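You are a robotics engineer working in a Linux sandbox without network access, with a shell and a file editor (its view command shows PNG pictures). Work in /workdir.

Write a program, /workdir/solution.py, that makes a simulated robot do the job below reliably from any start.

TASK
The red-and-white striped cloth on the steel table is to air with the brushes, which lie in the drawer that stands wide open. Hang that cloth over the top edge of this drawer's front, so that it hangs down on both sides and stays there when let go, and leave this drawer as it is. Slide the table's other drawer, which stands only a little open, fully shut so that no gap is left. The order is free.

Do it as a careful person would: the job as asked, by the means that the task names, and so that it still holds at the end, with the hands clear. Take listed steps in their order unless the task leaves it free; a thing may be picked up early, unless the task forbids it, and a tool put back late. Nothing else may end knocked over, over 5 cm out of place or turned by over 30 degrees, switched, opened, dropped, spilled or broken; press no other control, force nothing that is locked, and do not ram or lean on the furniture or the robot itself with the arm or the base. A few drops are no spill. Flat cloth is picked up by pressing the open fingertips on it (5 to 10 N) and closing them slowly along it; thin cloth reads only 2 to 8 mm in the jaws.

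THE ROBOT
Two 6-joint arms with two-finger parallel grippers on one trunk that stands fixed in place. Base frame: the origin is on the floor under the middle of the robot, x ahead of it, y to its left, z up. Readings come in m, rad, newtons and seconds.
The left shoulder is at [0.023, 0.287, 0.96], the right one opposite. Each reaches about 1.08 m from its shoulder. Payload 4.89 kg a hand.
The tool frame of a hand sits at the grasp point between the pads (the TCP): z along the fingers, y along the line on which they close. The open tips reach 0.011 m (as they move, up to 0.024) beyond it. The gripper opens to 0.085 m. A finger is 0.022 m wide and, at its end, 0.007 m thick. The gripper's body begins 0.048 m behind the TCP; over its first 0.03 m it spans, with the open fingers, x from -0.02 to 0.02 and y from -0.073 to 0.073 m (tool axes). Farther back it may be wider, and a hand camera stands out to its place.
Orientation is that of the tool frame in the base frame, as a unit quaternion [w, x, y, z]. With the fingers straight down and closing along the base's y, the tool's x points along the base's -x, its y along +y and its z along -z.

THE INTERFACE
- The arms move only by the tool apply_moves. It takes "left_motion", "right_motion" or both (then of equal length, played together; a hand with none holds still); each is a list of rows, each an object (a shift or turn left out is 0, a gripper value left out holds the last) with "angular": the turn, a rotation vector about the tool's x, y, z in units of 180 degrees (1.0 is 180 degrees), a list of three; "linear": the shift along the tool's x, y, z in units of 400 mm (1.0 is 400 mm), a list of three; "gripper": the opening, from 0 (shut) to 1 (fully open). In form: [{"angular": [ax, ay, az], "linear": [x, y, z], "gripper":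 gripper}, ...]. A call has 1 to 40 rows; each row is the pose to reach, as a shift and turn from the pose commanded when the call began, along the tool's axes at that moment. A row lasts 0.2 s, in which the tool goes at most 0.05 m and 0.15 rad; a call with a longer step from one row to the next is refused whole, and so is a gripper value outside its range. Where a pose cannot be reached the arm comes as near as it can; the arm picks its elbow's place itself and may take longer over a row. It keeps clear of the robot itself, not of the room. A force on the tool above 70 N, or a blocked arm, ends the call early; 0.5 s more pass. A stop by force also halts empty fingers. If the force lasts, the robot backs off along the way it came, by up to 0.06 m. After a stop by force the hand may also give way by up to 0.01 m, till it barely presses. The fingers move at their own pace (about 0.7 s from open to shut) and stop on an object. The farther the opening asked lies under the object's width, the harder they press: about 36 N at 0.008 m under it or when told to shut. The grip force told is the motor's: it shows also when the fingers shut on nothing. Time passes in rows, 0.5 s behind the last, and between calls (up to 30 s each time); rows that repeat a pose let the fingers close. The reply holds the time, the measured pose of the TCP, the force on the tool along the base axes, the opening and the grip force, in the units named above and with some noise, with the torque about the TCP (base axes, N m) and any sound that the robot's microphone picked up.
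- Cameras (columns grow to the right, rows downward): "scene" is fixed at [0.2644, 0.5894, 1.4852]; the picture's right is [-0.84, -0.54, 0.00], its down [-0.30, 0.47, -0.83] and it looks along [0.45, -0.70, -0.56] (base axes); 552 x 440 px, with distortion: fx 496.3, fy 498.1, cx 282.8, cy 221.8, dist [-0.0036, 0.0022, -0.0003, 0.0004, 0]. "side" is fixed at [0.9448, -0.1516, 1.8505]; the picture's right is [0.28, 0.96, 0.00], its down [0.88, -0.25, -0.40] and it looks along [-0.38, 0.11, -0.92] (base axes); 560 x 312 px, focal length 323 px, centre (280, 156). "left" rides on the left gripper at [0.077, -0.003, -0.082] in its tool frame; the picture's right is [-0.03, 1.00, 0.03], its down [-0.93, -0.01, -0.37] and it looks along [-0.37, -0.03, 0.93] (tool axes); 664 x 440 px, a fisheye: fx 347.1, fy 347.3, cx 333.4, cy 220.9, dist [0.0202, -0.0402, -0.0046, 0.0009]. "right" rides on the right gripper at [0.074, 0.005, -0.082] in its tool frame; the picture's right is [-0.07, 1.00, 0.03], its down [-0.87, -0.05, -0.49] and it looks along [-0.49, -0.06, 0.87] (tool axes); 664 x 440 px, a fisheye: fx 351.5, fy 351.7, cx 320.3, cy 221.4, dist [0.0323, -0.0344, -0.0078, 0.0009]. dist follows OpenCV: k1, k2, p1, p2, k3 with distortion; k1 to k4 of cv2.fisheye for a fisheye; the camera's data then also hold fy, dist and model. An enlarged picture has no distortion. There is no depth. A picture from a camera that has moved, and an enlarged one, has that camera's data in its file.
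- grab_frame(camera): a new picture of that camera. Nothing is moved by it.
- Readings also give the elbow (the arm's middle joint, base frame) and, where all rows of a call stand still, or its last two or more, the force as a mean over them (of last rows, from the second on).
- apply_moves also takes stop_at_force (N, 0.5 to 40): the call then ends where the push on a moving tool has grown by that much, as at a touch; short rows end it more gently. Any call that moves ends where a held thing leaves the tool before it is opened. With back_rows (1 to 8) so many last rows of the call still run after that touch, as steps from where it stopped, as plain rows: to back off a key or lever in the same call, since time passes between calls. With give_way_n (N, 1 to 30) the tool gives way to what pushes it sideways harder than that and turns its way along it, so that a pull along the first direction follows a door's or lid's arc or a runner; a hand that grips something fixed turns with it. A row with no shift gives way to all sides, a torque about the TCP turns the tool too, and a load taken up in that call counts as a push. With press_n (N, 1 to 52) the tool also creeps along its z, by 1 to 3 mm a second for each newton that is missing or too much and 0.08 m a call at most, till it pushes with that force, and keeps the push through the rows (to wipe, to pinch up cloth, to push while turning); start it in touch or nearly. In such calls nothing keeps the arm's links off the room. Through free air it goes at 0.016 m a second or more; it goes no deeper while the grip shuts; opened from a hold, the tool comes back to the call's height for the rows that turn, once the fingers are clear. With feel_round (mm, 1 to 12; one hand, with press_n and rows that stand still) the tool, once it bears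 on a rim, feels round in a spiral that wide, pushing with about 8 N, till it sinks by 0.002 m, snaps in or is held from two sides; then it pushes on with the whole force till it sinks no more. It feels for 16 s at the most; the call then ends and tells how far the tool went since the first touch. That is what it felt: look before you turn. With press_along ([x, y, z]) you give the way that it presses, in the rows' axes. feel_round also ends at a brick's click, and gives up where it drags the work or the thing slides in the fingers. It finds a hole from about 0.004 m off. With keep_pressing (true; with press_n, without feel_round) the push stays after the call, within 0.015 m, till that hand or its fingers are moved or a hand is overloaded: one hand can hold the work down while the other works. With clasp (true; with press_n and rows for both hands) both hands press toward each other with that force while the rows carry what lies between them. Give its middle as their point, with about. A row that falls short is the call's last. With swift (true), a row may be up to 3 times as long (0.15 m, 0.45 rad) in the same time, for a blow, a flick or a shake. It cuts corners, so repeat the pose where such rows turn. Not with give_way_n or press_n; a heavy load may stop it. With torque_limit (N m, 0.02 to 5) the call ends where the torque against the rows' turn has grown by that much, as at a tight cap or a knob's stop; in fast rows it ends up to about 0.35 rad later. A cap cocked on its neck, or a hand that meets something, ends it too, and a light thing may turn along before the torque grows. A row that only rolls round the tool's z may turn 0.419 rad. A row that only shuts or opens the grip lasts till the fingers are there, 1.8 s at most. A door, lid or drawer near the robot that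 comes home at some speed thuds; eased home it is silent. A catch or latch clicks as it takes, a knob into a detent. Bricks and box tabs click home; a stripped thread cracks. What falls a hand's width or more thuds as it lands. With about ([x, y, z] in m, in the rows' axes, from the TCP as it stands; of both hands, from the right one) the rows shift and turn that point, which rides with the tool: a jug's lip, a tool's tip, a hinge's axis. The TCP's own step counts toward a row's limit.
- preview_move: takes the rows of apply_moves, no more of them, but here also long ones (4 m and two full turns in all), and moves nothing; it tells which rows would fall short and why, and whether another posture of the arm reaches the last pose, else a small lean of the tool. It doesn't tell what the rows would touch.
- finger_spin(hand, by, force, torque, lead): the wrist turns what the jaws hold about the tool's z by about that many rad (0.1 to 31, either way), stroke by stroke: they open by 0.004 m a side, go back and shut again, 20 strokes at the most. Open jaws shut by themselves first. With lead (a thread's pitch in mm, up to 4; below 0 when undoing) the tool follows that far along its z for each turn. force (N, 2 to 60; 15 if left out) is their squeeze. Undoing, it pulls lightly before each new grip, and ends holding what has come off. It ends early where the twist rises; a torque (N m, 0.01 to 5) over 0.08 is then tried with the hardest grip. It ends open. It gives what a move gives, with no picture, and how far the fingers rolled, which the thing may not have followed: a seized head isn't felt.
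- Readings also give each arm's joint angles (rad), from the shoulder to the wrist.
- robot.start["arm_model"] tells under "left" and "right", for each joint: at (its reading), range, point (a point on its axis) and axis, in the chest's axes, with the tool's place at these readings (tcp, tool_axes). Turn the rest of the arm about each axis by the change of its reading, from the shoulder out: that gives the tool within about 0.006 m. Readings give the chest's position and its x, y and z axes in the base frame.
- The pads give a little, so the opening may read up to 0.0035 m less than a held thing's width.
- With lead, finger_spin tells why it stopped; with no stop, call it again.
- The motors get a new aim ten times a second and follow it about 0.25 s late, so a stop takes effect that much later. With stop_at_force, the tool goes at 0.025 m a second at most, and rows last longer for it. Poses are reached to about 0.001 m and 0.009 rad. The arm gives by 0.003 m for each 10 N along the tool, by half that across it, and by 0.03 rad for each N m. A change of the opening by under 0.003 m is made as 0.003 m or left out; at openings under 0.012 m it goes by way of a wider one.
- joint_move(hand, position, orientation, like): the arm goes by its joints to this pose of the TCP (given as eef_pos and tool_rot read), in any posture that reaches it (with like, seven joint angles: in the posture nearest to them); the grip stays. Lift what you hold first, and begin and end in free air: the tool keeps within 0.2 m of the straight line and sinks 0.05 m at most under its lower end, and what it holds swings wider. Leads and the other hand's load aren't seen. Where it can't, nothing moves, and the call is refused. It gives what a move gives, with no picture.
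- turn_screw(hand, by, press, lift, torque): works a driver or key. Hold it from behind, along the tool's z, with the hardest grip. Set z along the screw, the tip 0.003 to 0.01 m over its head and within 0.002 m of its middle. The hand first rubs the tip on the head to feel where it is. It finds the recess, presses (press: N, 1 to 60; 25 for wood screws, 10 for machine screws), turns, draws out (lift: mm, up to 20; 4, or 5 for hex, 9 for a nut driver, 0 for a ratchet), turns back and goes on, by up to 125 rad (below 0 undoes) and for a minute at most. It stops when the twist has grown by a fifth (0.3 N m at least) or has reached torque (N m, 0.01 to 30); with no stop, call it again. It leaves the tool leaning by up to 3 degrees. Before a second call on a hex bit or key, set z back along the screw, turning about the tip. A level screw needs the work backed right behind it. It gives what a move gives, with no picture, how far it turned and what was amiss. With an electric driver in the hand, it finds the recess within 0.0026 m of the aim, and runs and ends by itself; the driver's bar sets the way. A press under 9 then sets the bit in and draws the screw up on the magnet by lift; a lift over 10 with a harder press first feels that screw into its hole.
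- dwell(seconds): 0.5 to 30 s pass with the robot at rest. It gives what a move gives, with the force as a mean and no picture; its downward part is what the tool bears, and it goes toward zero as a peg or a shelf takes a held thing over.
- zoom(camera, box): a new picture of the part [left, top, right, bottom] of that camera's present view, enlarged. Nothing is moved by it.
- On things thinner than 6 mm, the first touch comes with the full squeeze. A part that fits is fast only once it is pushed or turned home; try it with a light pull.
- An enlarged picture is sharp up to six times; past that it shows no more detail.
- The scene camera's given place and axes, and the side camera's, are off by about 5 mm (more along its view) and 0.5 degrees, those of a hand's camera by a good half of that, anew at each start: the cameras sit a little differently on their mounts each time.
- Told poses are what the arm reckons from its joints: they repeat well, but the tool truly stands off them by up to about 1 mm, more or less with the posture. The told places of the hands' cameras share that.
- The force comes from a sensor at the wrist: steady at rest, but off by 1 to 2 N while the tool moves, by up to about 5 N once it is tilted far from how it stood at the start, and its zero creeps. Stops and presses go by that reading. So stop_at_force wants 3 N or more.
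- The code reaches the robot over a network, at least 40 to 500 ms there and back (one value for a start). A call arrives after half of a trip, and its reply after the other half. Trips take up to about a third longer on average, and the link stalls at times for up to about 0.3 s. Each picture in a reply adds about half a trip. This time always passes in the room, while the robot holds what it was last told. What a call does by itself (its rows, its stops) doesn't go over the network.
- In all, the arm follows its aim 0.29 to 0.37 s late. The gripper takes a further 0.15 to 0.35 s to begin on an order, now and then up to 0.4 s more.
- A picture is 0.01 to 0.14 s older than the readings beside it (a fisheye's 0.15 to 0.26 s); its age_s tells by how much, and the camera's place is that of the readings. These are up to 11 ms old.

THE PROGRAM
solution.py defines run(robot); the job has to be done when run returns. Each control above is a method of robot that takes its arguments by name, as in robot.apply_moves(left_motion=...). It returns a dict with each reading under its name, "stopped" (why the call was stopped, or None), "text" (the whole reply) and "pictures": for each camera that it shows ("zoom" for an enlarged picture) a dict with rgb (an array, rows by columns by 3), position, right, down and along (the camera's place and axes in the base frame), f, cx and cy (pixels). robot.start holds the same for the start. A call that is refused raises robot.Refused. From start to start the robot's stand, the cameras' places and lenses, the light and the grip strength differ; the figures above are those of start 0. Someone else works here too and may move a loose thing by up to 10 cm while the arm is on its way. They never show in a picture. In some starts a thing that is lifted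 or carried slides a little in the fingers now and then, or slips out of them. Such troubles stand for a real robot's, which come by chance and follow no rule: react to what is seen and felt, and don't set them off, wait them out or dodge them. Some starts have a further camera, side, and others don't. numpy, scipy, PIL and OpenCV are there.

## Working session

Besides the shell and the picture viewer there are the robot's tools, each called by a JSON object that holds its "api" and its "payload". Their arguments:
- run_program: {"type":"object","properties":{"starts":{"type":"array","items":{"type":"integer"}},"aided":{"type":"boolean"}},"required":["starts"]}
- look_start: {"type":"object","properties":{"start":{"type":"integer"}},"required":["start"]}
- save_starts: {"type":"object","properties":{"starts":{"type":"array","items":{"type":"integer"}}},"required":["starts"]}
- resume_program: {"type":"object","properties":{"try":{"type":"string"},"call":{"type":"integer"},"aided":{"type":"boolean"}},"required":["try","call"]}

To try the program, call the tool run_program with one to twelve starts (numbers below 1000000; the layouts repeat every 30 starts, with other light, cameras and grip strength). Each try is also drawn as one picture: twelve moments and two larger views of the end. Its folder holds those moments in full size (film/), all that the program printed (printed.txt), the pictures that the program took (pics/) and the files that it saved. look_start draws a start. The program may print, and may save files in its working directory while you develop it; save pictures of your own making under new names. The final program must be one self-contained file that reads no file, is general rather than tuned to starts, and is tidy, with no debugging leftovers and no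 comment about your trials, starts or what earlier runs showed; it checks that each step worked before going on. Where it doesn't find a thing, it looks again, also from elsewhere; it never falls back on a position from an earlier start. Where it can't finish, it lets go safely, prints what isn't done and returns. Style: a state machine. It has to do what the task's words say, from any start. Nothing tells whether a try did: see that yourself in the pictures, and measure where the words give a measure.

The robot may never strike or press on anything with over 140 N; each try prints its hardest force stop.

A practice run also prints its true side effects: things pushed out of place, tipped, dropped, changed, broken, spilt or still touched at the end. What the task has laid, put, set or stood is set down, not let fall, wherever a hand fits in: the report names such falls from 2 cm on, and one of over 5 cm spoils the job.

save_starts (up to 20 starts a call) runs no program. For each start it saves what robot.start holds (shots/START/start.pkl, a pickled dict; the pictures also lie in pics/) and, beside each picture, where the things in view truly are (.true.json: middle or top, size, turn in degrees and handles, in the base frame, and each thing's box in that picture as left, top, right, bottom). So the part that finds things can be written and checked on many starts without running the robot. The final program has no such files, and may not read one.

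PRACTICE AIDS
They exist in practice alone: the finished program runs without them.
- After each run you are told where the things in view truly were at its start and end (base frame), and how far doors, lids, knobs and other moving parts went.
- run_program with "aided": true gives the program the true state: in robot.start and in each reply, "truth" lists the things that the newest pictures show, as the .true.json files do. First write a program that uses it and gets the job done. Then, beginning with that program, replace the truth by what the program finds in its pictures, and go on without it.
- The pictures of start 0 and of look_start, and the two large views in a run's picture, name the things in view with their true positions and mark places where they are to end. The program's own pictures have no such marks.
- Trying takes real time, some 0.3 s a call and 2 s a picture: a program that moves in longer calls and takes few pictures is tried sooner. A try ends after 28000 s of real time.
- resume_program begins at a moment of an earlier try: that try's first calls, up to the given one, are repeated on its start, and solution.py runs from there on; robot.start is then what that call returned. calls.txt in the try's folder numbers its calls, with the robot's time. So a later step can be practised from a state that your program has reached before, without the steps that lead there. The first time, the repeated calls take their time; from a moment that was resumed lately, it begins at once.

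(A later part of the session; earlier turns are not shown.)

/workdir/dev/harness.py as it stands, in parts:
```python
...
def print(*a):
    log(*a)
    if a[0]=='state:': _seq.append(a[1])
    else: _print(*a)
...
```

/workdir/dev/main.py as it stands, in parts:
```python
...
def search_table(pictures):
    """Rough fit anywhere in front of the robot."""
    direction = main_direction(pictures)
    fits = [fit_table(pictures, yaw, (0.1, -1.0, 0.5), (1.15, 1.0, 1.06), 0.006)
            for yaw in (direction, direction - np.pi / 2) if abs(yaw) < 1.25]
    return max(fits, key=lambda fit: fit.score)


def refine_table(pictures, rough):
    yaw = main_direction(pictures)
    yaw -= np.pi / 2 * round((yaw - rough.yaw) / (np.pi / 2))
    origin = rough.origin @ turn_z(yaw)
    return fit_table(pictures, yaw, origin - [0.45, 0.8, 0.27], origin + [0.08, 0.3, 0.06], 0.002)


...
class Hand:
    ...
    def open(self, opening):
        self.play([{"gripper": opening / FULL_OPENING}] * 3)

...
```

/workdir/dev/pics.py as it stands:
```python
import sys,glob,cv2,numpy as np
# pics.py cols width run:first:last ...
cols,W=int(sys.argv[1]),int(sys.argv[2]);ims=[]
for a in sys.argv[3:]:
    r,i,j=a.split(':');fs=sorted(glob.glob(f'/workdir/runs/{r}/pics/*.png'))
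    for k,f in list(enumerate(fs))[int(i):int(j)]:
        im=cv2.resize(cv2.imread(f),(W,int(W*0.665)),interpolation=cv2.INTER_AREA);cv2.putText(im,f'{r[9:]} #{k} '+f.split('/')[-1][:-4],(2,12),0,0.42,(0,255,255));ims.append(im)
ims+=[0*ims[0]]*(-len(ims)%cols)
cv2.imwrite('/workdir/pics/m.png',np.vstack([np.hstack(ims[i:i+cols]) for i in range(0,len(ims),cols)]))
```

View /workdir/pics/m.png

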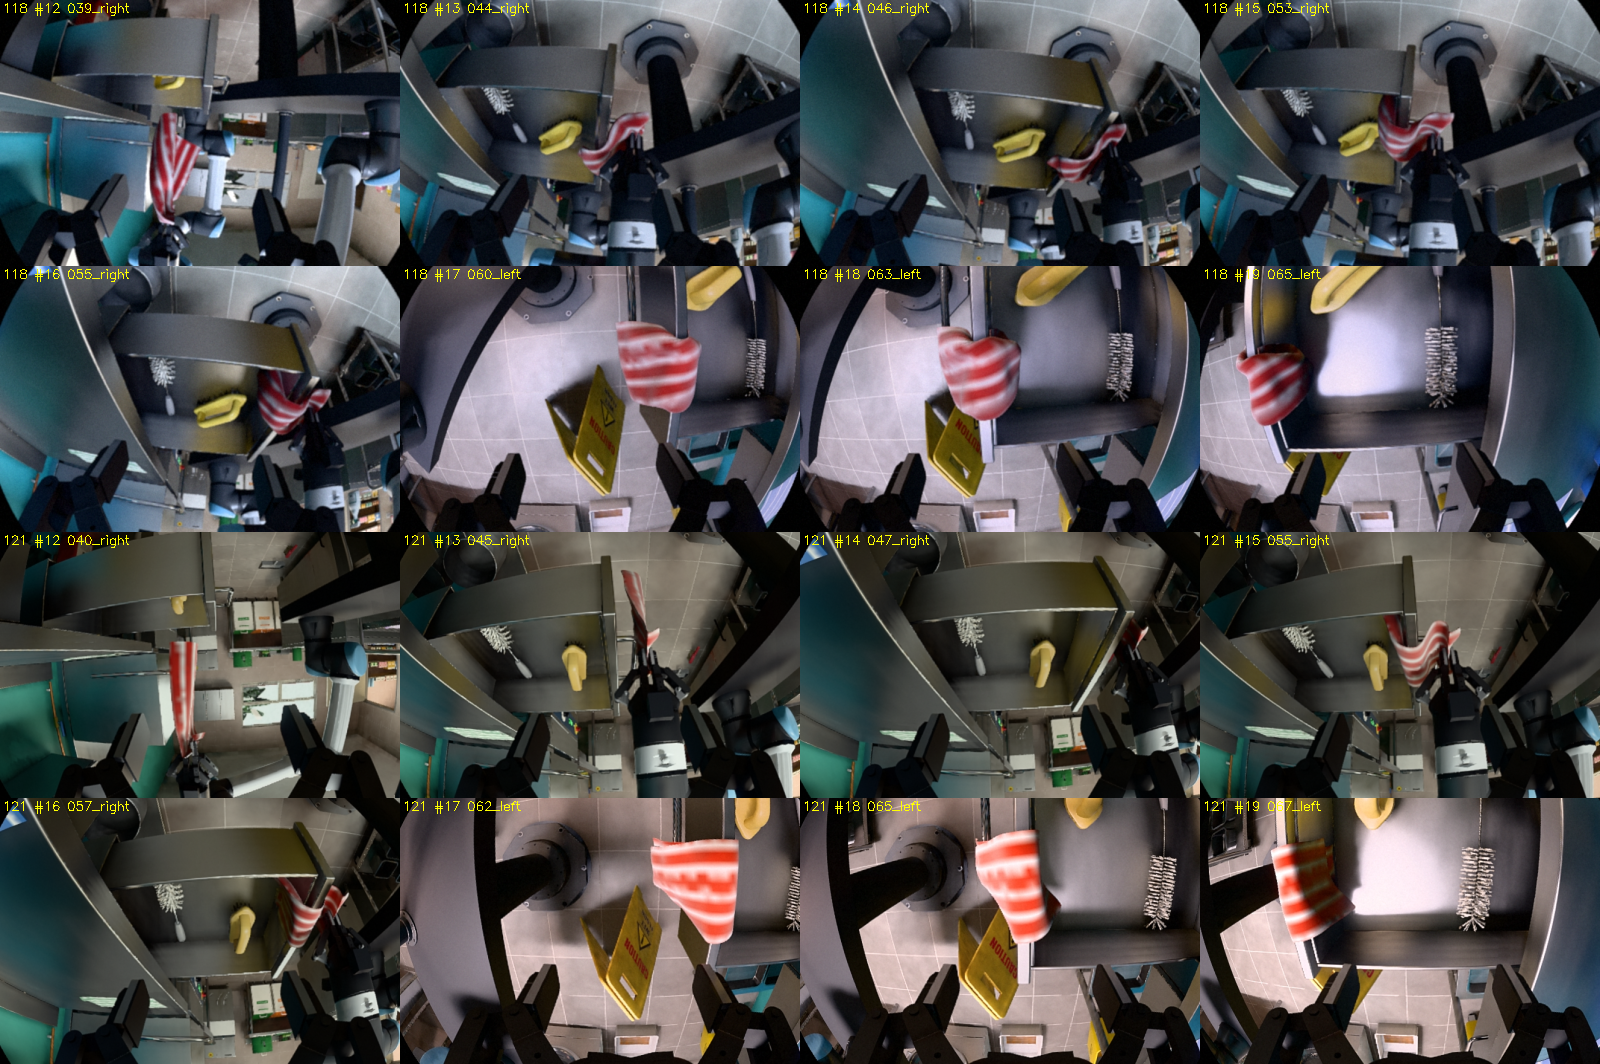

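{"api": "run_program", "payload": {"starts": [124,125,126,127,128,129,4718,23090,91352,250828,517441,803216]}}

```text
start 124: the program ran to its end; ended at 106 s after 43 calls; force stops 0; side effects: none; picture: runs/021_start124/film.png
truly, at the start (base frame, m): towel drawer middle [0.872, -0.232, 0.751], slid to 0.1 (shut 0.0, open 0.336); glass cloth middle [0.936, 0.276, 0.899], its own corners [[0.803, 0.343, 0.898], [0.804, 0.337, 0.9], [1.064, 0.331, 0.9], [1.066, 0.334, 0.898]], 56% lying open; brush drawer middle [0.607, 0.25, 0.751], slid to 0.33 (shut 0.0, open 0.336); scrubbing brush middle [0.584, 0.308, 0.751], turned -120.0 degrees; bottle brush middle [0.734, 0.259, 0.741], turned -86.0 degrees; tea towel middle [0.985, -0.246, 0.898], its own corners [[0.803, -0.103, 0.898], [0.841, -0.406, 0.898], [1.148, -0.379, 0.898], [1.109, -0.076, 0.898]], 100% lying open; glass cloth middle [0.929, 0.507, 0.899], its own corners [[0.788, 0.554, 0.898], [0.79, 0.548, 0.9], [1.048, 0.579, 0.9], [1.049, 0.582, 0.898]], 56% lying open
truly, at the end (base frame, m): towel drawer middle [0.972, -0.225, 0.751], slid to -0.0 (shut 0.0, open 0.336); glass cloth middle [0.475, 0.15, 0.808], its own corners [[0.462, 0.152, 0.783], [0.404, 0.191, 0.737], [0.487, 0.161, 0.787], [0.497, 0.11, 0.709]], 29% lying open; brush drawer middle [0.607, 0.25, 0.751], slid to 0.33 (shut 0.0, open 0.336); scrubbing brush middle [0.584, 0.308, 0.751], turned -120.0 degrees; bottle brush middle [0.734, 0.259, 0.741], turned -86.0 degrees; tea towel middle [0.985, -0.246, 0.898], its own corners [[0.803, -0.103, 0.898], [0.841, -0.406, 0.898], [1.148, -0.379, 0.898], [1.109, -0.076, 0.898]], 100% lying open
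truly, parts that move: towel drawer slides from 0 (shut) to 336 (open) mm: 100 at the start, -0 to 100 on the way, -0 at the end; brush drawer slides from 0 (shut) to 336 (open) mm: 330 at the start, 330 to 330 on the way, 330 at the end
state: find_table
state: survey
state: shut_drawer
state: find_cloth
state: approach
state: pinch
state: lift
state: drape
state: release
state: check_hang
state: withdraw
done

start 125: the program ran to its end; ended at 37 s after 18 calls; force stops 0; side effects: none; picture: runs/021_start125/film.png
truly, at the start (base frame, m): towel drawer middle [0.834, -0.442, 0.744], slid to 0.1 (shut 0.0, open 0.336); glass cloth middle [0.979, 0.05, 0.892], its own corners [[0.859, 0.137, 0.891], [0.859, 0.131, 0.893], [1.114, 0.084, 0.893], [1.116, 0.086, 0.891]], 56% lying open; brush drawer middle [0.683, 0.074, 0.744], slid to 0.2968 (shut 0.0, open 0.336); scrubbing brush middle [0.656, 0.14, 0.744], turned -95.0 degrees
truly, at the end (base frame, m): towel drawer middle [0.834, -0.442, 0.744], slid to 0.1 (shut 0.0, open 0.336); glass cloth middle [0.979, 0.05, 0.892], its own corners [[0.859, 0.137, 0.891], [0.859, 0.131, 0.893], [1.114, 0.084, 0.893], [1.116, 0.086, 0.891]], 56% lying open; brush drawer middle [0.683, 0.074, 0.744], slid to 0.2968 (shut 0.0, open 0.336); scrubbing brush middle [0.656, 0.14, 0.744], turned -95.0 degrees; bottle brush middle [0.81, 0.063, 0.734], turned -95.0 degrees; tea towel middle [0.943, -0.473, 0.891], its own corners [[0.786, -0.303, 0.891], [0.775, -0.608, 0.891], [1.082, -0.63, 0.891], [1.093, -0.325, 0.891]], 100% lying open; spare towel middle [0.9, -0.447, 0.703], its own corners [[0.8, -0.593, 0.702], [0.809, -0.592, 0.704], [0.834, -0.293, 0.704], [0.833, -0.293, 0.702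]], 54% lying open; glass cloth middle [1.009, 0.279, 0.892], its own corners [[0.878, 0.348, 0.891], [0.879, 0.342, 0.893], [1.138, 0.33, 0.893], [1.14, 0.333, 0.891]], 56% lying open
truly, parts that move: towel drawer slides from 0 (shut) to 336 (open) mm: 100 at the start, 100 to 100 on the way, 100 at the end; brush drawer slides from 0 (shut) to 336 (open) mm: 296.8 at the start, 296.8 to 296.8 on the way, 296.8 at the end
state: find_table
state: survey
state: find_table
state: find_table
state: find_table
stopped: the table with its two drawers was not found
state: withdraw
not done: the other drawer is not shut; the cloth is not hung

start 126: the program ran to its end; ended at 108 s after 43 calls; force stops 0; side effects: none; picture: runs/021_start126/film.png
truly, at the start (base frame, m): towel drawer middle [0.865, -0.351, 0.754], slid to 0.1 (shut 0.0, open 0.336); glass cloth middle [0.97, 0.151, 0.902], its own corners [[0.843, 0.228, 0.901], [0.844, 0.222, 0.903], [1.102, 0.195, 0.903], [1.104, 0.198, 0.901]], 56% lying open; tea towel middle [0.976, -0.373, 0.901], its own corners [[0.806, -0.217, 0.901], [0.82, -0.522, 0.901], [1.127, -0.519, 0.901], [1.114, -0.214, 0.901]], 100% lying open; brush drawer middle [0.639, 0.151, 0.754], slid to 0.33 (shut 0.0, open 0.336); scrubbing brush middle [0.613, 0.219, 0.754], turned -39.0 degrees
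truly, at the end (base frame, m): towel drawer middle [0.965, -0.352, 0.754], slid to 0.0 (shut 0.0, open 0.336); glass cloth middle [0.491, 0.073, 0.796], its own corners [[0.437, 0.137, 0.757], [0.43, 0.137, 0.762], [0.52, 0.126, 0.723], [0.519, 0.129, 0.724]], 19% lying open; brush drawer middle [0.639, 0.151, 0.754], slid to 0.33 (shut 0.0, open 0.336); scrubbing brush middle [0.613, 0.219, 0.754], turned -39.0 degrees; bottle brush middle [0.758, 0.152, 0.744], turned -95.0 degrees; tea towel middle [0.976, -0.373, 0.901], its own corners [[0.806, -0.217, 0.901], [0.82, -0.522, 0.901], [1.127, -0.519, 0.901], [1.114, -0.214, 0.901]], 100% lying open
truly, parts that move: towel drawer slides from 0 (shut) to 336 (open) mm: 100 at the start, -0 to 100 on the way, 0 at the end; brush drawer slides from 0 (shut) to 336 (open) mm: 330 at the start, 330 to 330 on the way, 330 at the end
state: find_table
state: survey
state: shut_drawer
state: find_cloth
state: approach
state: pinch
state: lift
state: drape
state: release
state: check_hang
state: withdraw
done

start 127: the program ran to its end; ended at 94 s after 42 calls; force stops 0; side effects: none; picture: runs/021_start127/film.png
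truly, at the start (base frame, m): towel drawer middle [0.893, -0.231, 0.752], slid to 0.1 (shut 0.0, open 0.336); glass cloth middle [0.961, 0.277, 0.901], its own corners [[0.829, 0.344, 0.9], [0.829, 0.338, 0.902], [1.089, 0.331, 0.902], [1.091, 0.334, 0.9]], 56% lying open; brush drawer middle [0.631, 0.253, 0.752], slid to 0.33 (shut 0.0, open 0.336); scrubbing brush middle [0.599, 0.301, 0.752], turned -112.0 degrees
truly, at the end (base frame, m): towel drawer middle [0.993, -0.225, 0.752], slid to 0.0 (shut 0.0, open 0.336); glass cloth middle [0.495, 0.146, 0.798], its own corners [[0.432, 0.205, 0.78], [0.423, 0.209, 0.764], [0.514, 0.209, 0.72], [0.525, 0.162, 0.711]], 24% lying open; brush drawer middle [0.631, 0.253, 0.752], slid to 0.33 (shut 0.0, open 0.336); scrubbing brush middle [0.599, 0.301, 0.752], turned -112.0 degrees; bottle brush middle [0.753, 0.257, 0.742], turned -96.0 degrees; tea towel middle [1.006, -0.246, 0.9], its own corners [[0.825, -0.102, 0.9], [0.861, -0.405, 0.9], [1.168, -0.38, 0.9], [1.132, -0.077, 0.9]], 100% lying open
truly, parts that move: towel drawer slides from 0 (shut) to 336 (open) mm: 100 at the start, -0 to 100 on the way, 0 at the end; brush drawer slides from 0 (shut) to 336 (open) mm: 330 at the start, 330 to 330 on the way, 330 at the end
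state: find_table
state: survey
state: shut_drawer
state: find_cloth
state: approach
state: pinch
state: lift
state: drape
state: release
state: check_hang
state: withdraw
done

start 128: the program ran to its end; ended at 99 s after 43 calls; force stops 0; side effects: none; picture: runs/021_start128/film.png
truly, at the start (base frame, m): towel drawer middle [0.839, -0.229, 0.76], slid to 0.1 (shut 0.0, open 0.336); glass cloth middle [0.884, 0.281, 0.908], its own corners [[0.749, 0.343, 0.908], [0.75, 0.337, 0.909], [1.01, 0.341, 0.909], [1.012, 0.343, 0.908]], 56% lying open; tea towel middle [0.951, -0.239, 0.908], its own corners [[0.764, -0.103, 0.908], [0.814, -0.404, 0.908], [1.119, -0.366, 0.908], [1.07, -0.065, 0.908]], 100% lying open; brush drawer middle [0.556, 0.243, 0.76], slid to 0.33 (shut 0.0, open 0.336); scrubbing brush middle [0.509, 0.297, 0.76], turned -67.0 degrees; bottle brush middle [0.675, 0.254, 0.75], turned -93.0 degrees
truly, at the end (base frame, m): towel drawer middle [0.938, -0.219, 0.76], slid to -0.0 (shut 0.0, open 0.336); glass cloth middle [0.419, 0.14, 0.802], its own corners [[0.355, 0.198, 0.762], [0.352, 0.196, 0.767], [0.437, 0.198, 0.732], [0.435, 0.199, 0.73]], 19% lying open; brush drawer middle [0.556, 0.243, 0.76], slid to 0.33 (shut 0.0, open 0.336); scrubbing brush middle [0.509, 0.297, 0.76], turned -67.0 degrees; bottle brush middle [0.675, 0.254, 0.75], turned -93.0 degrees; tea towel middle [0.951, -0.239, 0.908], its own corners [[0.764, -0.103, 0.908], [0.814, -0.404, 0.908], [1.119, -0.366, 0.908], [1.07, -0.065, 0.908]], 100% lying open
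truly, parts that move: towel drawer slides from 0 (shut) to 336 (open) mm: 100 at the start, -0 to 100 on the way, -0 at the end; brush drawer slides from 0 (shut) to 336 (open) mm: 330 at the start, 330 to 330 on the way, 330 at the end
state: find_table
state: survey
state: shut_drawer
state: find_cloth
state: approach
state: pinch
state: lift
state: drape
state: release
state: check_hang
state: withdraw
done

start 129: the program ran to its end; ended at 104 s after 42 calls; force stops 0; side effects: none; picture: runs/021_start129/film.png
truly, at the start (base frame, m): towel drawer middle [0.815, -0.388, 0.761], slid to 0.1 (shut 0.0, open 0.336); glass cloth middle [0.958, 0.105, 0.91], its own corners [[0.838, 0.191, 0.909], [0.837, 0.185, 0.911], [1.093, 0.139, 0.911], [1.095, 0.141, 0.909]], 56% lying open; brush drawer middle [0.628, 0.13, 0.761], slid to 0.33 (shut 0.0, open 0.336); scrubbing brush middle [0.596, 0.201, 0.761], turned -129.0 degrees; bottle brush middle [0.756, 0.119, 0.752], turned -95.0 degrees
truly, at the end (base frame, m): towel drawer middle [0.915, -0.396, 0.761], slid to -0.0 (shut 0.0, open 0.336); glass cloth middle [0.477, 0.06, 0.812], its own corners [[0.415, 0.103, 0.774], [0.405, 0.101, 0.763], [0.505, 0.146, 0.751], [0.5, 0.075, 0.727]], 25% lying open; brush drawer middle [0.628, 0.13, 0.761], slid to 0.33 (shut 0.0, open 0.336); bottle brush middle [0.756, 0.119, 0.752], turned -95.0 degrees; scrubbing brush middle [0.596, 0.201, 0.761], turned -129.0 degrees; tea towel middle [0.924, -0.419, 0.909], its own corners [[0.767, -0.25, 0.909], [0.757, -0.555, 0.909], [1.064, -0.576, 0.909], [1.074, -0.271, 0.909]], 100% lying open
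truly, parts that move: towel drawer slides from 0 (shut) to 336 (open) mm: 100 at the start, -0 to 100 on the way, -0 at the end; brush drawer slides from 0 (shut) to 336 (open) mm: 330 at the start, 330 to 330 on the way, 330 at the end
state: find_table
state: survey
state: shut_drawer
state: find_cloth
state: approach
state: pinch
state: lift
state: drape
state: release
state: check_hang
state: withdraw
done

start 4718: the program ran to its end; ended at 95 s after 42 calls; force stops 0; side effects: none; picture: runs/021_start4718/film.png
truly, at the start (base frame, m): towel drawer middle [0.838, -0.23, 0.748], slid to 0.1 (shut 0.0, open 0.336); glass cloth middle [0.884, 0.281, 0.896], its own corners [[0.749, 0.343, 0.895], [0.751, 0.337, 0.897], [1.011, 0.34, 0.897], [1.012, 0.343, 0.895]], 56% lying open; brush drawer middle [0.556, 0.243, 0.748], slid to 0.33 (shut 0.0, open 0.336); scrubbing brush middle [0.509, 0.296, 0.748], turned -67.0 degrees; bottle brush middle [0.675, 0.254, 0.738], turned -93.0 degrees
truly, at the end (base frame, m): towel drawer middle [0.938, -0.219, 0.748], slid to -0.0 (shut 0.0, open 0.336); glass cloth middle [0.419, 0.138, 0.79], its own corners [[0.354, 0.196, 0.75], [0.351, 0.193, 0.756], [0.438, 0.194, 0.717], [0.436, 0.197, 0.717]], 19% lying open; brush drawer middle [0.556, 0.243, 0.748], slid to 0.33 (shut 0.0, open 0.336); bottle brush middle [0.675, 0.254, 0.738], turned -93.0 degrees; scrubbing brush middle [0.509, 0.296, 0.748], turned -67.0 degrees; tea towel middle [0.951, -0.239, 0.895], its own corners [[0.764, -0.103, 0.895], [0.813, -0.405, 0.895], [1.119, -0.366, 0.895], [1.07, -0.065, 0.895]], 100% lying open
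truly, parts that move: towel drawer slides from 0 (shut) to 336 (open) mm: 100 at the start, -0 to 100 on the way, -0 at the end; brush drawer slides from 0 (shut) to 336 (open) mm: 330 at the start, 330 to 330 on the way, 330 at the end
state: find_table
state: survey
state: shut_drawer
state: find_cloth
state: approach
state: pinch
state: lift
state: drape
state: release
state: check_hang
state: withdraw
done

start 23090: the program ran to its end; ended at 100 s after 43 calls; force stops 0; side effects: none; picture: runs/021_start23090/film.png
truly, at the start (base frame, m): towel drawer middle [0.832, -0.453, 0.748], slid to 0.1 (shut 0.0, open 0.336); glass cloth middle [0.986, 0.036, 0.896], its own corners [[0.867, 0.125, 0.895], [0.867, 0.119, 0.897], [1.121, 0.067, 0.897], [1.123, 0.07, 0.895]], 56% lying open; tea towel middle [0.94, -0.486, 0.895], its own corners [[0.787, -0.314, 0.895], [0.771, -0.619, 0.895], [1.077, -0.646, 0.895], [1.093, -0.341, 0.895]], 100% lying open; brush drawer middle [0.678, 0.066, 0.748], slid to 0.3082 (shut 0.0, open 0.336)
truly, at the end (base frame, m): towel drawer middle [0.932, -0.464, 0.748], slid to 0.0 (shut 0.0, open 0.336); glass cloth middle [0.522, -0.004, 0.79], its own corners [[0.468, 0.065, 0.751], [0.468, 0.065, 0.756], [0.554, 0.046, 0.717], [0.552, 0.05, 0.717]], 19% lying open; brush drawer middle [0.678, 0.066, 0.748], slid to 0.3082 (shut 0.0, open 0.336); scrubbing brush middle [0.653, 0.133, 0.748], turned -96.0 degrees; bottle brush middle [0.805, 0.053, 0.738], turned -96.0 degrees; tea towel middle [0.94, -0.486, 0.895], its own corners [[0.787, -0.314, 0.895], [0.771, -0.619, 0.895], [1.077, -0.646, 0.895], [1.093, -0.341, 0.895]], 100% lying open
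truly, parts that move: towel drawer slides from 0 (shut) to 336 (open) mm: 100 at the start, -0 to 100 on the way, 0 at the end; brush drawer slides from 0 (shut) to 336 (open) mm: 308.2 at the start, 308.2 to 308.2 on the way, 308.2 at the end
state: find_table
state: survey
state: shut_drawer
state: find_cloth
state: approach
state: pinch
state: lift
state: drape
state: release
state: check_hang
state: withdraw
done

start 91352: the program ran to its end; ended at 103 s after 43 calls; force stops 0; side effects: none; picture: runs/021_start91352/film.png
truly, at the start (base frame, m): towel drawer middle [0.854, -0.35, 0.761], slid to 0.1 (shut 0.0, open 0.336); glass cloth middle [0.993, 0.144, 0.91], its own corners [[0.871, 0.229, 0.909], [0.871, 0.223, 0.911], [1.127, 0.179, 0.911], [1.129, 0.182, 0.909]], 56% lying open
truly, at the end (base frame, m): towel drawer middle [0.953, -0.357, 0.761], slid to -0.0 (shut 0.0, open 0.336); glass cloth middle [0.51, 0.097, 0.808], its own corners [[0.453, 0.145, 0.77], [0.437, 0.138, 0.752], [0.543, 0.183, 0.757], [0.537, 0.135, 0.73]], 24% lying open; brush drawer middle [0.663, 0.166, 0.761], slid to 0.33 (shut 0.0, open 0.336); scrubbing brush middle [0.635, 0.227, 0.761], turned -70.0 degrees; bottle brush middle [0.79, 0.165, 0.751], turned -100.0 degrees; tea towel middle [0.963, -0.38, 0.909], its own corners [[0.804, -0.212, 0.909], [0.797, -0.517, 0.909], [1.104, -0.535, 0.909], [1.111, -0.23, 0.909]], 100% lying open
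truly, parts that move: towel drawer slides from 0 (shut) to 336 (open) mm: 100 at the start, -0 to 100 on the way, -0 at the end; brush drawer slides from 0 (shut) to 336 (open) mm: 330 at the start, 330 to 330 on the way, 330 at the end
state: find_table
state: survey
state: shut_drawer
state: find_cloth
state: approach
state: pinch
state: lift
state: drape
state: release
state: check_hang
state: withdraw
done

start 250828: the program ran to its end; ended at 104 s after 42 calls; force stops 0; side effects: none; picture: runs/021_start250828/film.png
truly, at the start (base frame, m): towel drawer middle [1.03, -0.086, 0.747], slid to 0.1 (shut 0.0, open 0.336); glass cloth middle [0.765, 0.353, 0.896], its own corners [[0.619, 0.323, 0.895], [0.624, 0.318, 0.897], [0.831, 0.475, 0.897], [0.831, 0.478, 0.895]], 56% lying open; brush drawer middle [0.552, 0.154, 0.747], slid to 0.2909 (shut 0.0, open 0.336); scrubbing brush middle [0.485, 0.179, 0.747], turned -48.0 degrees; glass cloth middle [0.617, 0.529, 0.896], its own corners [[0.477, 0.479, 0.895], [0.482, 0.475, 0.897], [0.666, 0.66, 0.897], [0.665, 0.663, 0.895]], 56% lying open; bottle brush middle [0.646, 0.24, 0.738], turned -48.0 degrees
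truly, at the end (base frame, m): towel drawer middle [1.104, -0.019, 0.747], slid to 0.0 (shut 0.0, open 0.336); glass cloth middle [0.503, -0.011, 0.799], its own corners [[0.443, -0.009, 0.761], [0.417, -0.025, 0.738], [0.471, 0.073, 0.74], [0.529, -0.007, 0.718]], 25% lying open; brush drawer middle [0.552, 0.154, 0.747], slid to 0.2909 (shut 0.0, open 0.336); scrubbing brush middle [0.485, 0.179, 0.747], turned -48.0 degrees; bottle brush middle [0.646, 0.24, 0.738], turned -48.0 degrees; tea towel middle [1.127, -0.027, 0.895], its own corners [[0.895, -0.028, 0.895], [1.113, -0.242, 0.895], [1.337, -0.03, 0.895], [1.119, 0.183, 0.895]], 100% lying open; glass cloth middle [0.617, 0.529, 0.896], its own corners [[0.477, 0.479, 0.895], [0.482, 0.475, 0.897], [0.666, 0.66, 0.897], [0.665, 0.663, 0.895]], 56% lying open
truly, parts that move: towel drawer slides from 0 (shut) to 336 (open) mm: 100 at the start, -0 to 100 on the way, 0 at the end; brush drawer slides from 0 (shut) to 336 (open) mm: 290.9 at the start, 290.9 to 290.9 on the way, 290.9 at the end
state: find_table
state: survey
state: shut_drawer
state: find_cloth
state: approach
state: pinch
state: lift
state: drape
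state: release
state: check_hang
state: withdraw
done

start 517441: the program ran to its end; ended at 93 s after 43 calls; force stops 0; side effects: none; picture: runs/021_start517441/film.png
truly, at the start (base frame, m): towel drawer middle [0.912, -0.273, 0.751], slid to 0.1 (shut 0.0, open 0.336); glass cloth middle [0.968, 0.237, 0.9], its own corners [[0.835, 0.302, 0.899], [0.836, 0.295, 0.901], [1.096, 0.294, 0.901], [1.097, 0.296, 0.899]], 56% lying open; brush drawer middle [0.676, 0.209, 0.751], slid to 0.2934 (shut 0.0, open 0.336); scrubbing brush middle [0.638, 0.269, 0.751], turned -85.0 degrees
truly, at the end (base frame, m): towel drawer middle [1.011, -0.264, 0.751], slid to -0.0 (shut 0.0, open 0.336); glass cloth middle [0.539, 0.115, 0.799], its own corners [[0.484, 0.16, 0.77], [0.463, 0.162, 0.738], [0.554, 0.21, 0.756], [0.565, 0.132, 0.713]], 26% lying open; brush drawer middle [0.676, 0.209, 0.751], slid to 0.2934 (shut 0.0, open 0.336); scrubbing brush middle [0.638, 0.269, 0.751], turned -85.0 degrees; bottle brush middle [0.803, 0.22, 0.741], turned -85.0 degrees; tea towel middle [1.024, -0.285, 0.899], its own corners [[0.84, -0.145, 0.899], [0.883, -0.447, 0.899], [1.189, -0.415, 0.899], [1.147, -0.113, 0.899]], 100% lying open; glass cloth middle [0.958, 0.467, 0.9], its own corners [[0.817, 0.512, 0.899], [0.819, 0.507, 0.901], [1.076, 0.541, 0.901], [1.077, 0.544, 0.899]], 56% lying open
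truly, parts that move: towel drawer slides from 0 (shut) to 336 (open) mm: 100 at the start, -0 to 100 on the way, -0 at the end; brush drawer slides from 0 (shut) to 336 (open) mm: 293.4 at the start, 293.4 to 293.4 on the way, 293.4 at the end
state: find_table
state: survey
state: shut_drawer
state: find_cloth
state: approach
state: pinch
state: lift
state: drape
state: release
state: check_hang
state: withdraw
done

start 803216: the program ran to its end; ended at 95 s after 43 calls; force stops 0; side effects: none; picture: runs/021_start803216/film.png
truly, at the start (base frame, m): towel drawer middle [0.839, -0.42, 0.76], slid to 0.1 (shut 0.0, open 0.336); glass cloth middle [0.989, 0.07, 0.909], its own corners [[0.87, 0.159, 0.908], [0.869, 0.152, 0.91], [1.125, 0.102, 0.91], [1.127, 0.105, 0.908]], 56% lying open; brush drawer middle [0.66, 0.1, 0.76], slid to 0.33 (shut 0.0, open 0.336)
truly, at the end (base frame, m): towel drawer middle [0.939, -0.43, 0.76], slid to -0.0 (shut 0.0, open 0.336); glass cloth middle [0.503, 0.019, 0.808], its own corners [[0.448, 0.087, 0.766], [0.447, 0.084, 0.759], [0.534, 0.074, 0.744], [0.531, 0.043, 0.731]], 21% lying open; brush drawer middle [0.66, 0.1, 0.76], slid to 0.33 (shut 0.0, open 0.336); scrubbing brush middle [0.639, 0.165, 0.76], turned -141.0 degrees; bottle brush middle [0.784, 0.09, 0.75], turned -92.0 degrees; tea towel middle [0.948, -0.453, 0.908], its own corners [[0.793, -0.281, 0.908], [0.779, -0.586, 0.908], [1.086, -0.611, 0.908], [1.099, -0.307, 0.908]], 100% lying open
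truly, parts that move: towel drawer slides from 0 (shut) to 336 (open) mm: 100 at the start, -0 to 100 on the way, -0 at the end; brush drawer slides from 0 (shut) to 336 (open) mm: 330 at the start, 330 to 330 on the way, 330 at the end
state: find_table
state: survey
state: shut_drawer
state: find_cloth
state: approach
state: pinch
state: lift
state: drape
state: release
state: check_hang
state: withdraw
done
```

```bash
cd /workdir && ls runs/021_start125/pics/*.png | xargs -n1 basename | tr '\n' ' '; python dev/pics.py 4 380 021_start125:0:20; cut -c1-200 runs/021_start125/calls.txt; ls dev; ls shots | tr '\n' ' '; cat runs/021_start125/pics/000_left.json
```

```text
000_left.png 000_right.png 000_scene.png 000_side.png 002_right.png 005_left.png 007_left.png 010_left.png 011_scene.png 013_left.png 016_right.png 017_scene.png 019_left.png 022_right.png 1 4.5 s apply_moves
2 5.0 s grab_frame
3 7.5 s apply_moves
4 8.0 s grab_frame
5 11.5 s apply_moves
6 12.0 s grab_frame
7 14.2 s apply_moves
8 14.7 s grab_frame
9 21.3 s grab_frame
10 23.7 s apply_moves
11 24.2 s grab_frame
12 26.8 s apply_moves
13 27.3 s grab_frame
14 29.5 s grab_frame
15 32.4 s apply_moves
16 32.9 s grab_frame
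17 35.9 s apply_moves
18 36.4 s grab_frame
build.py
cam.py
dims.py
dims2.py
e1.py
e2.py
e3.py
e4.py
e5.py
ed.py
ends.py
fit.py
fit2.py
harness.py
last.py
lib.py
main.py
main_v3.py
mk.sh
mont.py
pics.py
res.py
sheet.py
summ.py
sweep.py
t1.py
t2.py
t3.py
x1.py
x2.py
x2g.py
0 1 10 11 12 13 14 15 16 17 18 19 2 20 21 22 23 24 25 26 27 28 29 3 4 5 6 7 8 9 {"position": [0.4803, 0.0584, 1.1842], "right": [-0.0327, 0.9977, 0.0593], "down": [0.9175, 0.0065, 0.3975], "along": [0.3962, 0.0675, -0.9157], "f": 330.2, "cx": 332.2, "cy": 227.6, "fy": 330.3, "dist": [0.0285, -0.027, -0.0056, 0.0011], "model": "fisheye", "age_s": 0.242}
```

View /workdir/pics/m.png

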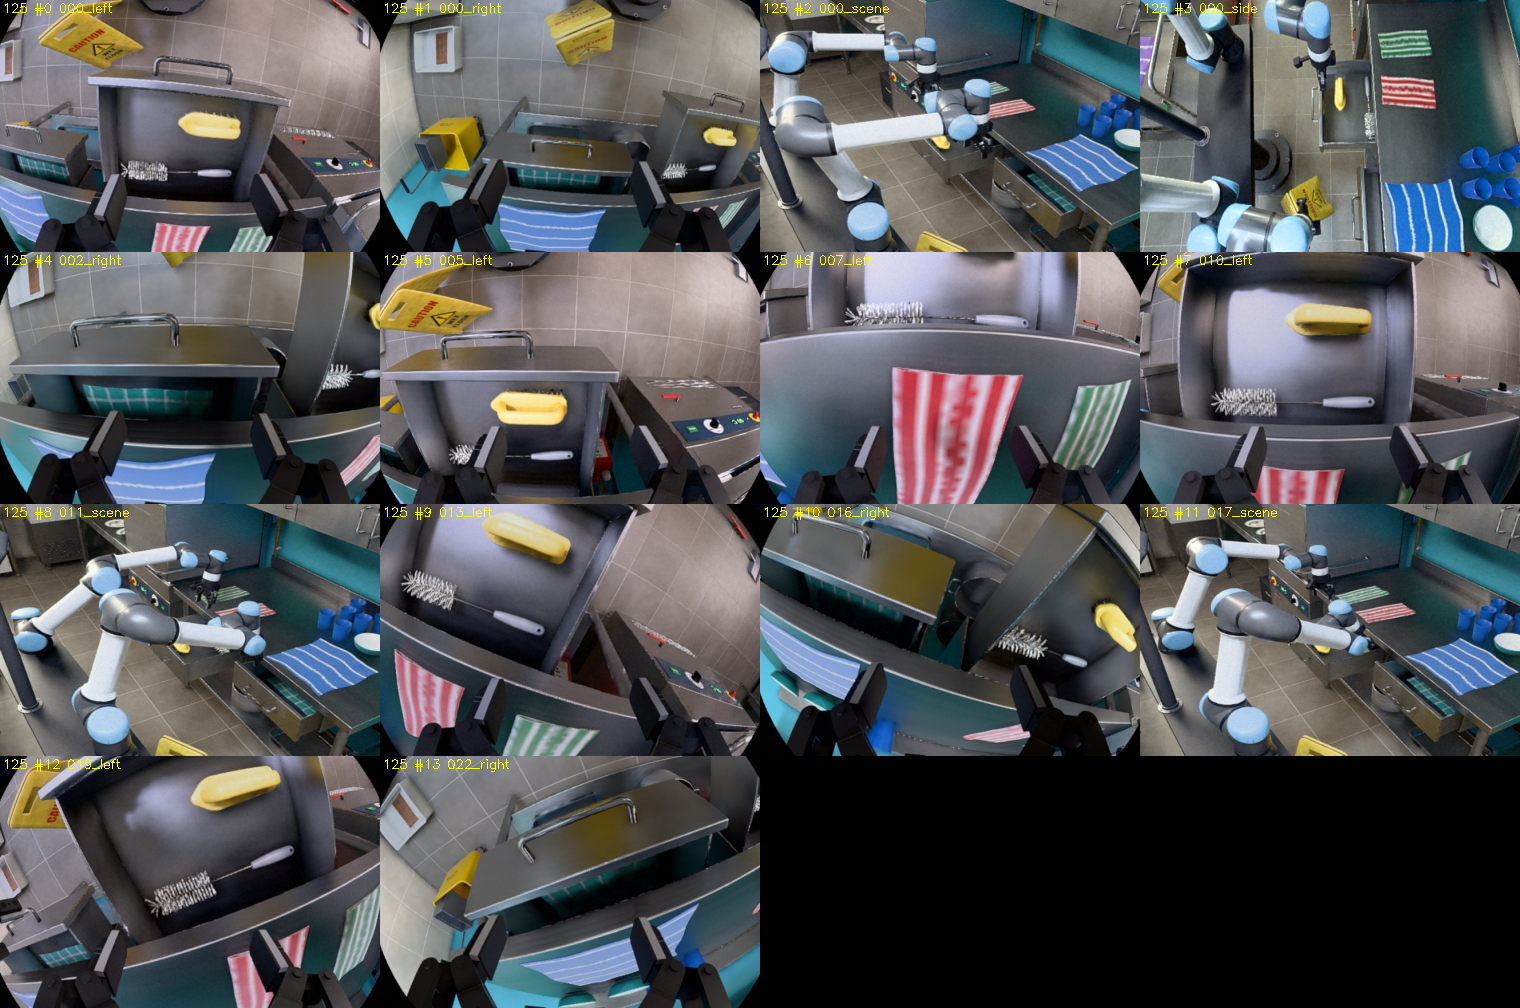

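```bash
cd /workdir && nproc && cat > dev/replay.py <<'EOF'
import sys,glob,json,numpy as np,cv2
from multiprocessing import Pool
sys.path.insert(0,'/workdir/dev')
import main as M
def load(f):
    d=json.load(open(f[:-4]+'.json')); d['rgb']=cv2.imread(f)[...,::-1].copy(); return d
def pics(r):
    fs=sorted(glob.glob(r+'/pics/*.png'))
    s=[load(f) for f in fs if '/000_' in f]; rest=[f for f in fs if '/000_' not in f]
    return s,[load(f) for f in rest[:4]],rest[4:]
def one(r):
    cv2.setNumThreads(1)
    s,sv,rest=pics(r)
    a=M.search_table(s); fe=[p for p in s if p.get('model')=='fisheye']
    b=M.refine_table(sv+fe,a)
    return f"{r[5:]:18s} rough {a.score:.2f} {np.round(a.origin,3)} {np.degrees(a.yaw):.1f} {a.wide:.3f} {a.ajar:.3f} | fine {b.score:.2f} {np.round(b.origin,3)} {np.degrees(b.yaw):.1f} {b.wide:.3f} {b.ajar:.3f}"
if __name__=='__main__':
    with Pool(4) as p:
        for l in p.imap(one,sys.argv[1:]): print(l)
EOF
time python dev/replay.py runs/019_* runs/020_* runs/021_*
```

```text
2
019_start100       rough 2.81 [0.79  0.123 0.914] 0.1 0.288 0.096 | fine 2.96 [0.798 0.125 0.906] 0.3 0.292 0.100
Still running in the background as job /tmp/bash_jobs.1000/bd583258fa75 (pid 5579).
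```

```bash
cd /workdir && cat /tmp/bash_jobs.1000/bd583258fa75/stdout /tmp/bash_jobs.1000/bd583258fa75/stderr; free -m; ps aux --sort=-%mem | head -8; cat /sys/fs/cgroup/memory.max /sys/fs/cgroup/memory.events 2>/dev/null
```

```text
2
019_start100       rough 2.81 [0.79  0.123 0.914] 0.1 0.288 0.096 | fine 2.96 [0.798 0.125 0.906] 0.3 0.292 0.100
               total        used        free      shared  buff/cache   available
Mem:            3984         912        3146          13         100        3072
Swap:              0           0           0
USER       PID %CPU %MEM    VSZ   RSS TTY      STAT START   TIME COMMAND
root         1  0.4  0.3  65628 13488 ?        S<Ll 00:05   0:51 /process_api --firecracker-init --addr 0.0.0.0:2024 --max-ws-buffer-size 32768 --block-local-connections --log-vsock-port 5002 --control-vsock-port 5001 --listen-vsock-port 2024 --tcp-readiness-only --auth-required
```

```bash
cd /workdir && kill -- -$(cat /tmp/bash_jobs.1000/bd583258fa75/pid); sleep 1; python - <<'EOF'
s=open('dev/replay.py').read()
s=s.replace("""    with Pool(4) as p:
        for l in p.imap(one,sys.argv[1:]): print(l)""","""    for r in sys.argv[1:]: print(one(r),flush=True)
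    import resource; print('peak MB',resource.getrusage(resource.RUSAGE_SELF).ru_maxrss/1024)""").replace("    cv2.setNumThreads(1)\n","")
open('dev/replay.py','w').write(s)
EOF
time python dev/replay.py runs/021_* runs/019_* runs/020_*
```

```text
021_start124       rough 1.93 [0.761 0.258 0.902] 4.3 0.324 0.096 | fine 2.28 [0.764 0.264 0.894] 4.4 0.332 0.102
021_start125       rough 1.81 [0.893 0.107 0.818] -5.2 0.360 0.030 | fine 1.44 [0.82  0.068 0.878] -5.2 0.300 0.104
021_start126       rough 2.13 [0.798 0.144 0.908] -0.6 0.330 0.102 | fine 2.20 [0.8   0.148 0.902] -0.7 0.332 0.102
021_start127       rough 2.44 [0.786 0.261 0.908] 4.0 0.324 0.096 | fine 2.78 [0.791 0.266 0.902] 4.0 0.330 0.102
021_start128       rough 2.13 [0.712 0.262 0.914] 6.3 0.324 0.096 | fine 2.00 [0.714 0.262 0.904] 6.5 0.330 0.102
021_start129       rough 1.77 [0.791 0.116 0.902] -4.8 0.330 0.096 | fine 2.03 [0.791 0.118 0.904] -4.7 0.330 0.100
021_start23090     rough 2.69 [0.819 0.049 0.896] -6.4 0.312 0.102 | fine 2.68 [0.815 0.052 0.894] -6.5 0.310 0.100
021_start250828    rough 2.18 [0.639 0.234 0.896] 42.8 0.288 0.096 | fine 2.28 [0.642 0.237 0.89 ] 42.7 0.292 0.100
021_start4718      rough 1.90 [0.718 0.262 0.89 ] 6.3 0.330 0.102 | fine 1.93 [0.718 0.258 0.892] 6.5 0.330 0.100
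021_start517441    rough 2.09 [0.793 0.214 0.908] 4.9 0.288 0.096 | fine 2.67 [0.798 0.221 0.898] 5.0 0.294 0.100
021_start803216    rough 1.78 [0.827 0.079 0.908] -5.9 0.336 0.102 | fine 2.07 [0.821 0.082 0.908] -6.0 0.332 0.102
021_start91352     rough 2.54 [0.816 0.148 0.914] -4.5 0.324 0.096 | fine 2.71 [0.823 0.154 0.906] -4.5 0.332 0.100
019_start100       rough 2.81 [0.79  0.123 0.914] 0.1 0.288 0.096 | fine 2.96 [0.798 0.125 0.906] 0.3 0.292 0.100
019_start101       rough 2.30 [0.81  0.103 0.89 ] -3.5 0.330 0.096 | fine 2.58 [0.812 0.101 0.888] -3.5 0.332 0.100
019_start102       rough 1.89 [0.809 0.144 0.908] -4.4 0.324 0.096 | fine 2.33 [0.816 0.146 0.9  ] -4.4 0.330 0.098
019_start103       rough 2.21 [0.777 0.134 0.896] -4.0 0.324 0.096 | fine 2.66 [0.785 0.134 0.888] -4.2 0.332 0.100
019_start104       rough 2.14 [0.77  0.16  0.872] 0.6 0.324 0.102 | fine 2.07 [0.76  0.178 0.886] 0.7 0.316 0.102
019_start105       rough 2.12 [0.8   0.198 0.896] 5.0 0.330 0.096 | fine 2.19 [0.797 0.204 0.898] 5.1 0.330 0.100
019_start106       rough 2.39 [0.81  0.169 0.878] -0.5 0.336 0.102 | fine 2.51 [0.801 0.163 0.888] -0.6 0.332 0.102
019_start107       rough 2.41 [0.812 0.198 0.89 ] -1.0 0.330 0.096 | fine 2.56 [0.812 0.204 0.89 ] -1.1 0.332 0.102
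019_start108       rough 2.26 [0.724 0.212 0.914] 3.8 0.324 0.096 | fine 2.73 [0.729 0.215 0.904] 3.8 0.332 0.102
019_start109       rough 2.29 [0.745 0.245 0.902] 3.9 0.276 0.096 | fine 2.13 [0.749 0.248 0.89 ] 4.2 0.282 0.100
019_start110       rough 1.92 [0.825 0.056 0.902] -6.3 0.324 0.102 | fine 2.66 [0.812 0.049 0.912] -6.6 0.320 0.098
019_start111       rough 1.89 [0.791 0.193 0.908] 3.8 0.300 0.102 | fine 1.61 [0.793 0.195 0.906] 3.8 0.302 0.102
020_start112       rough 2.33 [0.584 0.245 0.896] 40.2 0.324 0.096 | fine 1.90 [0.591 0.24  0.894] 40.1 0.328 0.100
020_start113       rough 1.59 [0.733 0.173 0.908] 1.2 0.336 0.096 | fine 2.47 [0.743 0.17  0.892] 1.6 0.332 0.102
020_start114       rough 2.11 [0.822 0.141 0.896] -4.6 0.330 0.096 | fine 2.28 [0.821 0.149 0.9  ] -4.6 0.332 0.100
020_start115       rough 2.14 [0.812 0.204 0.878] 4.9 0.324 0.102 | fine 2.42 [0.804 0.201 0.886] 5.0 0.318 0.102
020_start116       rough 2.68 [0.814 0.082 0.908] -5.8 0.324 0.096 | fine 2.89 [0.818 0.08  0.908] -5.9 0.332 0.100
020_start117       rough 1.98 [0.825 0.147 0.884] -3.7 0.336 0.096 | fine 2.63 [0.819 0.149 0.89 ] -3.5 0.330 0.098
020_start118       rough 1.51 [0.576 0.25  0.878] 42.8 0.336 0.108 | fine 2.13 [0.57  0.241 0.904] 42.7 0.330 0.102
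020_start119       rough 2.01 [0.758 0.171 0.89 ] -1.3 0.330 0.096 | fine 2.92 [0.76  0.171 0.892] -1.6 0.330 0.102
020_start120       rough 2.23 [0.816 0.124 0.896] -0.7 0.330 0.102 | fine 2.64 [0.812 0.12  0.898] -0.7 0.330 0.102
020_start121       rough 2.28 [0.799 0.218 0.896] 4.7 0.330 0.096 | fine 2.00 [0.798 0.222 0.888] 4.9 0.330 0.098
020_start122       rough 1.81 [0.816 0.148 0.92 ] -4.5 0.288 0.096 | fine 2.68 [0.826 0.15  0.906] -4.5 0.300 0.100
020_start123       rough 2.75 [0.749 0.106 0.902] -5.4 0.312 0.096 | fine 2.62 [0.752 0.11  0.898] -5.3 0.314 0.100
peak MB 1283.12890625
real	3m56.170s
user	3m13.017s
sys	0m44.558s
```

```bash
cd /workdir && cat dev/t1.py | head -40; ls shots/0 shots/0/pics; python -c "
import json;print(json.dumps(json.load(open('shots/0/pics/000_right.true.json')))[:900])"; df -h . | tail -1
```

```text
import sys,glob,cv2,pickle,numpy as np
from cam import loadpic
import main as M
from scipy import ndimage
ims=[]
for r in sorted(glob.glob('../runs/012_*')):
    D=pickle.load(open(r+'/dump.pkl','rb'));T=M.TableFit(*D[-1][2]);d=[x for x in D if x[0]=='approach'][0][1]
    fs=sorted(glob.glob(r+'/pics/*.png'));i=max(k for k,f in enumerate(fs) if 'right' in f)
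    V=lambda f:M.View(loadpic(f),T.origin,T.yaw)
    c=d['cloth'];view=V(fs[i-1]);g=d['grasp'];around=c[np.linalg.norm(c[:,:2]-g[:2],axis=1)<0.07]
    still=ndimage.map_coordinates(M.cloth_mask(view.plan()[0],45),view.plan_pixels(around),order=0)
    top=np.median(c[:,2]);flat=c[abs(c[:,2]-top)<0.015,:2];R=cv2.minAreaRect(flat.astype(np.float32))[1]
    print(r[-2:],len(c),'top %.3f flat %.2f fill %.2f'%(top,len(flat)/len(c),len(M.thin_out(flat,0.005))*25e-6/R[0]/R[1]),np.round(R,3),'still %.2f'%still.mean(),np.round(M.hem_pinches(c),3)[:,:4],len(M.outlying_pinches(c,T.wide,d['brushes'])),'score %.2f'%T.score)
    v=V(fs[i-5]);im=v.sample(M.grid(np.arange(-0.35,0.05,0.002),np.arange(-0.25,0.25,0.002),-0.15))[0].astype(np.uint8)
    b=M.find_brushes(v,T.wide);m=np.zeros(im.shape[:2],np.uint8);m[np.round((b[:,0]+0.35)/0.002).astype(int),np.round((b[:,1]+0.25)/0.002).astype(int)]=1
    im=im.copy();cv2.drawContours(im,cv2.findContours(m,cv2.RETR_EXTERNAL,cv2.CHAIN_APPROX_NONE)[0],-1,(255,0,255));ims.append(im[:200,:250,::-1])
cv2.imwrite('../pics/m.png',np.vstack([np.hstack(ims[:6]),np.hstack(ims[6:])]))
shots/0:
pics
start.pkl

shots/0/pics:
000_left.json
000_left.png
000_left.true.json
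000_right.json
000_right.png
000_right.true.json
000_scene.json
000_scene.png
000_scene.true.json
000_side.json
000_side.png
000_side.true.json
{"time_s": 0.0, "things": [{"name": "towel drawer", "centre": [0.873, -0.381, 0.754], "handles": [[0.685, -0.378, 0.789]], "moves": "slides", "axis": [-1.0, 0.02, 0.0], "now": 0.1, "shut_open": [0.0, 0.336], "box": [198, 188, 476, 283]}, {"name": "glass cloth", "centre": [0.982, 0.12, 0.902], "corners": [[1.116, 0.166, 0.902], [0.856, 0.198, 0.902], [0.848, 0.067, 0.902], [1.106, 0.037, 0.902]], "top_z": 0.909, "own_corners": [[0.856, 0.198, 0.902], [0.856, 0.192, 0.903], [1.114, 0.163, 0.903], [1.116, 0.166, 0.902]], "lies_open": 0.56, "box": [568, 288, 632, 338]}, {"name": "scrubbing brush", "centre": [0.667, 0.186, 0.754], "size": [0.163, 0.063, 0.084], "yaw": -91.0, "tilt": 0, "foot_top_z": [0.712, 0.796], "handles": [[0.667, 0.195, 0.787]], "box": [578, 142, 645, 185]}, {"name": "brush drawer", "centre": [0.698, 0.122, 0.754], "handles": [[0.51, 0.125, 0.789]], "moves": "slides", "a
/dev/vda        252G  2.9G   79G   4% /
```

{"api": "save_starts", "payload": {"starts": [1000,1001,1002,1003,1004,1005,1006,1007,1008,1009,1010,1011,1012,1013,1014,1015,1016,1017,1018,1019]}}

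```text
shots/1000: start.pkl, pics/000_scene.true.json, pics/000_right.true.json, pics/000_left.true.json, pics/000_side.true.json
shots/1001: start.pkl, pics/000_scene.true.json, pics/000_right.true.json, pics/000_left.true.json, pics/000_side.true.json
shots/1002: start.pkl, pics/000_scene.true.json, pics/000_right.true.json, pics/000_left.true.json, pics/000_side.true.json
shots/1003: start.pkl, pics/000_scene.true.json, pics/000_right.true.json, pics/000_left.true.json, pics/000_side.true.json
shots/1004: start.pkl, pics/000_scene.true.json, pics/000_right.true.json, pics/000_left.true.json, pics/000_side.true.json
shots/1005: start.pkl, pics/000_scene.true.json, pics/000_right.true.json, pics/000_left.true.json, pics/000_side.true.json
shots/1006: start.pkl, pics/000_scene.true.json, pics/000_right.true.json, pics/000_left.true.json, pics/000_side.true.json
shots/1007: start.pkl, pics/000_scene.true.json, pics/000_right.true.json, pics/000_left.true.json, pics/000_side.true.json
shots/1008: start.pkl, pics/000_scene.true.json, pics/000_right.true.json, pics/000_left.true.json, pics/000_side.true.json
shots/1009: start.pkl, pics/000_scene.true.json, pics/000_right.true.json, pics/000_left.true.json, pics/000_side.true.json
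shots/1010: start.pkl, pics/000_scene.true.json, pics/000_right.true.json, pics/000_left.true.json, pics/000_side.true.json
shots/1011: start.pkl, pics/000_scene.true.json, pics/000_right.true.json, pics/000_left.true.json, pics/000_side.true.json
shots/1012: start.pkl, pics/000_scene.true.json, pics/000_right.true.json, pics/000_left.true.json, pics/000_side.true.json
shots/1013: start.pkl, pics/000_scene.true.json, pics/000_right.true.json, pics/000_left.true.json, pics/000_side.true.json
shots/1014: start.pkl, pics/000_scene.true.json, pics/000_right.true.json, pics/000_left.true.json, pics/000_side.true.json
shots/1015: start.pkl, pics/000_scene.true.json, pics/000_right.true.json, pics/000_left.true.json, pics/000_side.true.json
shots/1016: start.pkl, pics/000_scene.true.json, pics/000_right.true.json, pics/000_left.true.json, pics/000_side.true.json
shots/1017: start.pkl, pics/000_scene.true.json, pics/000_right.true.json, pics/000_left.true.json, pics/000_side.true.json
shots/1018: start.pkl, pics/000_scene.true.json, pics/000_right.true.json, pics/000_left.true.json, pics/000_side.true.json
shots/1019: start.pkl, pics/000_scene.true.json, pics/000_right.true.json, pics/000_left.true.json, pics/000_side.true.json
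```

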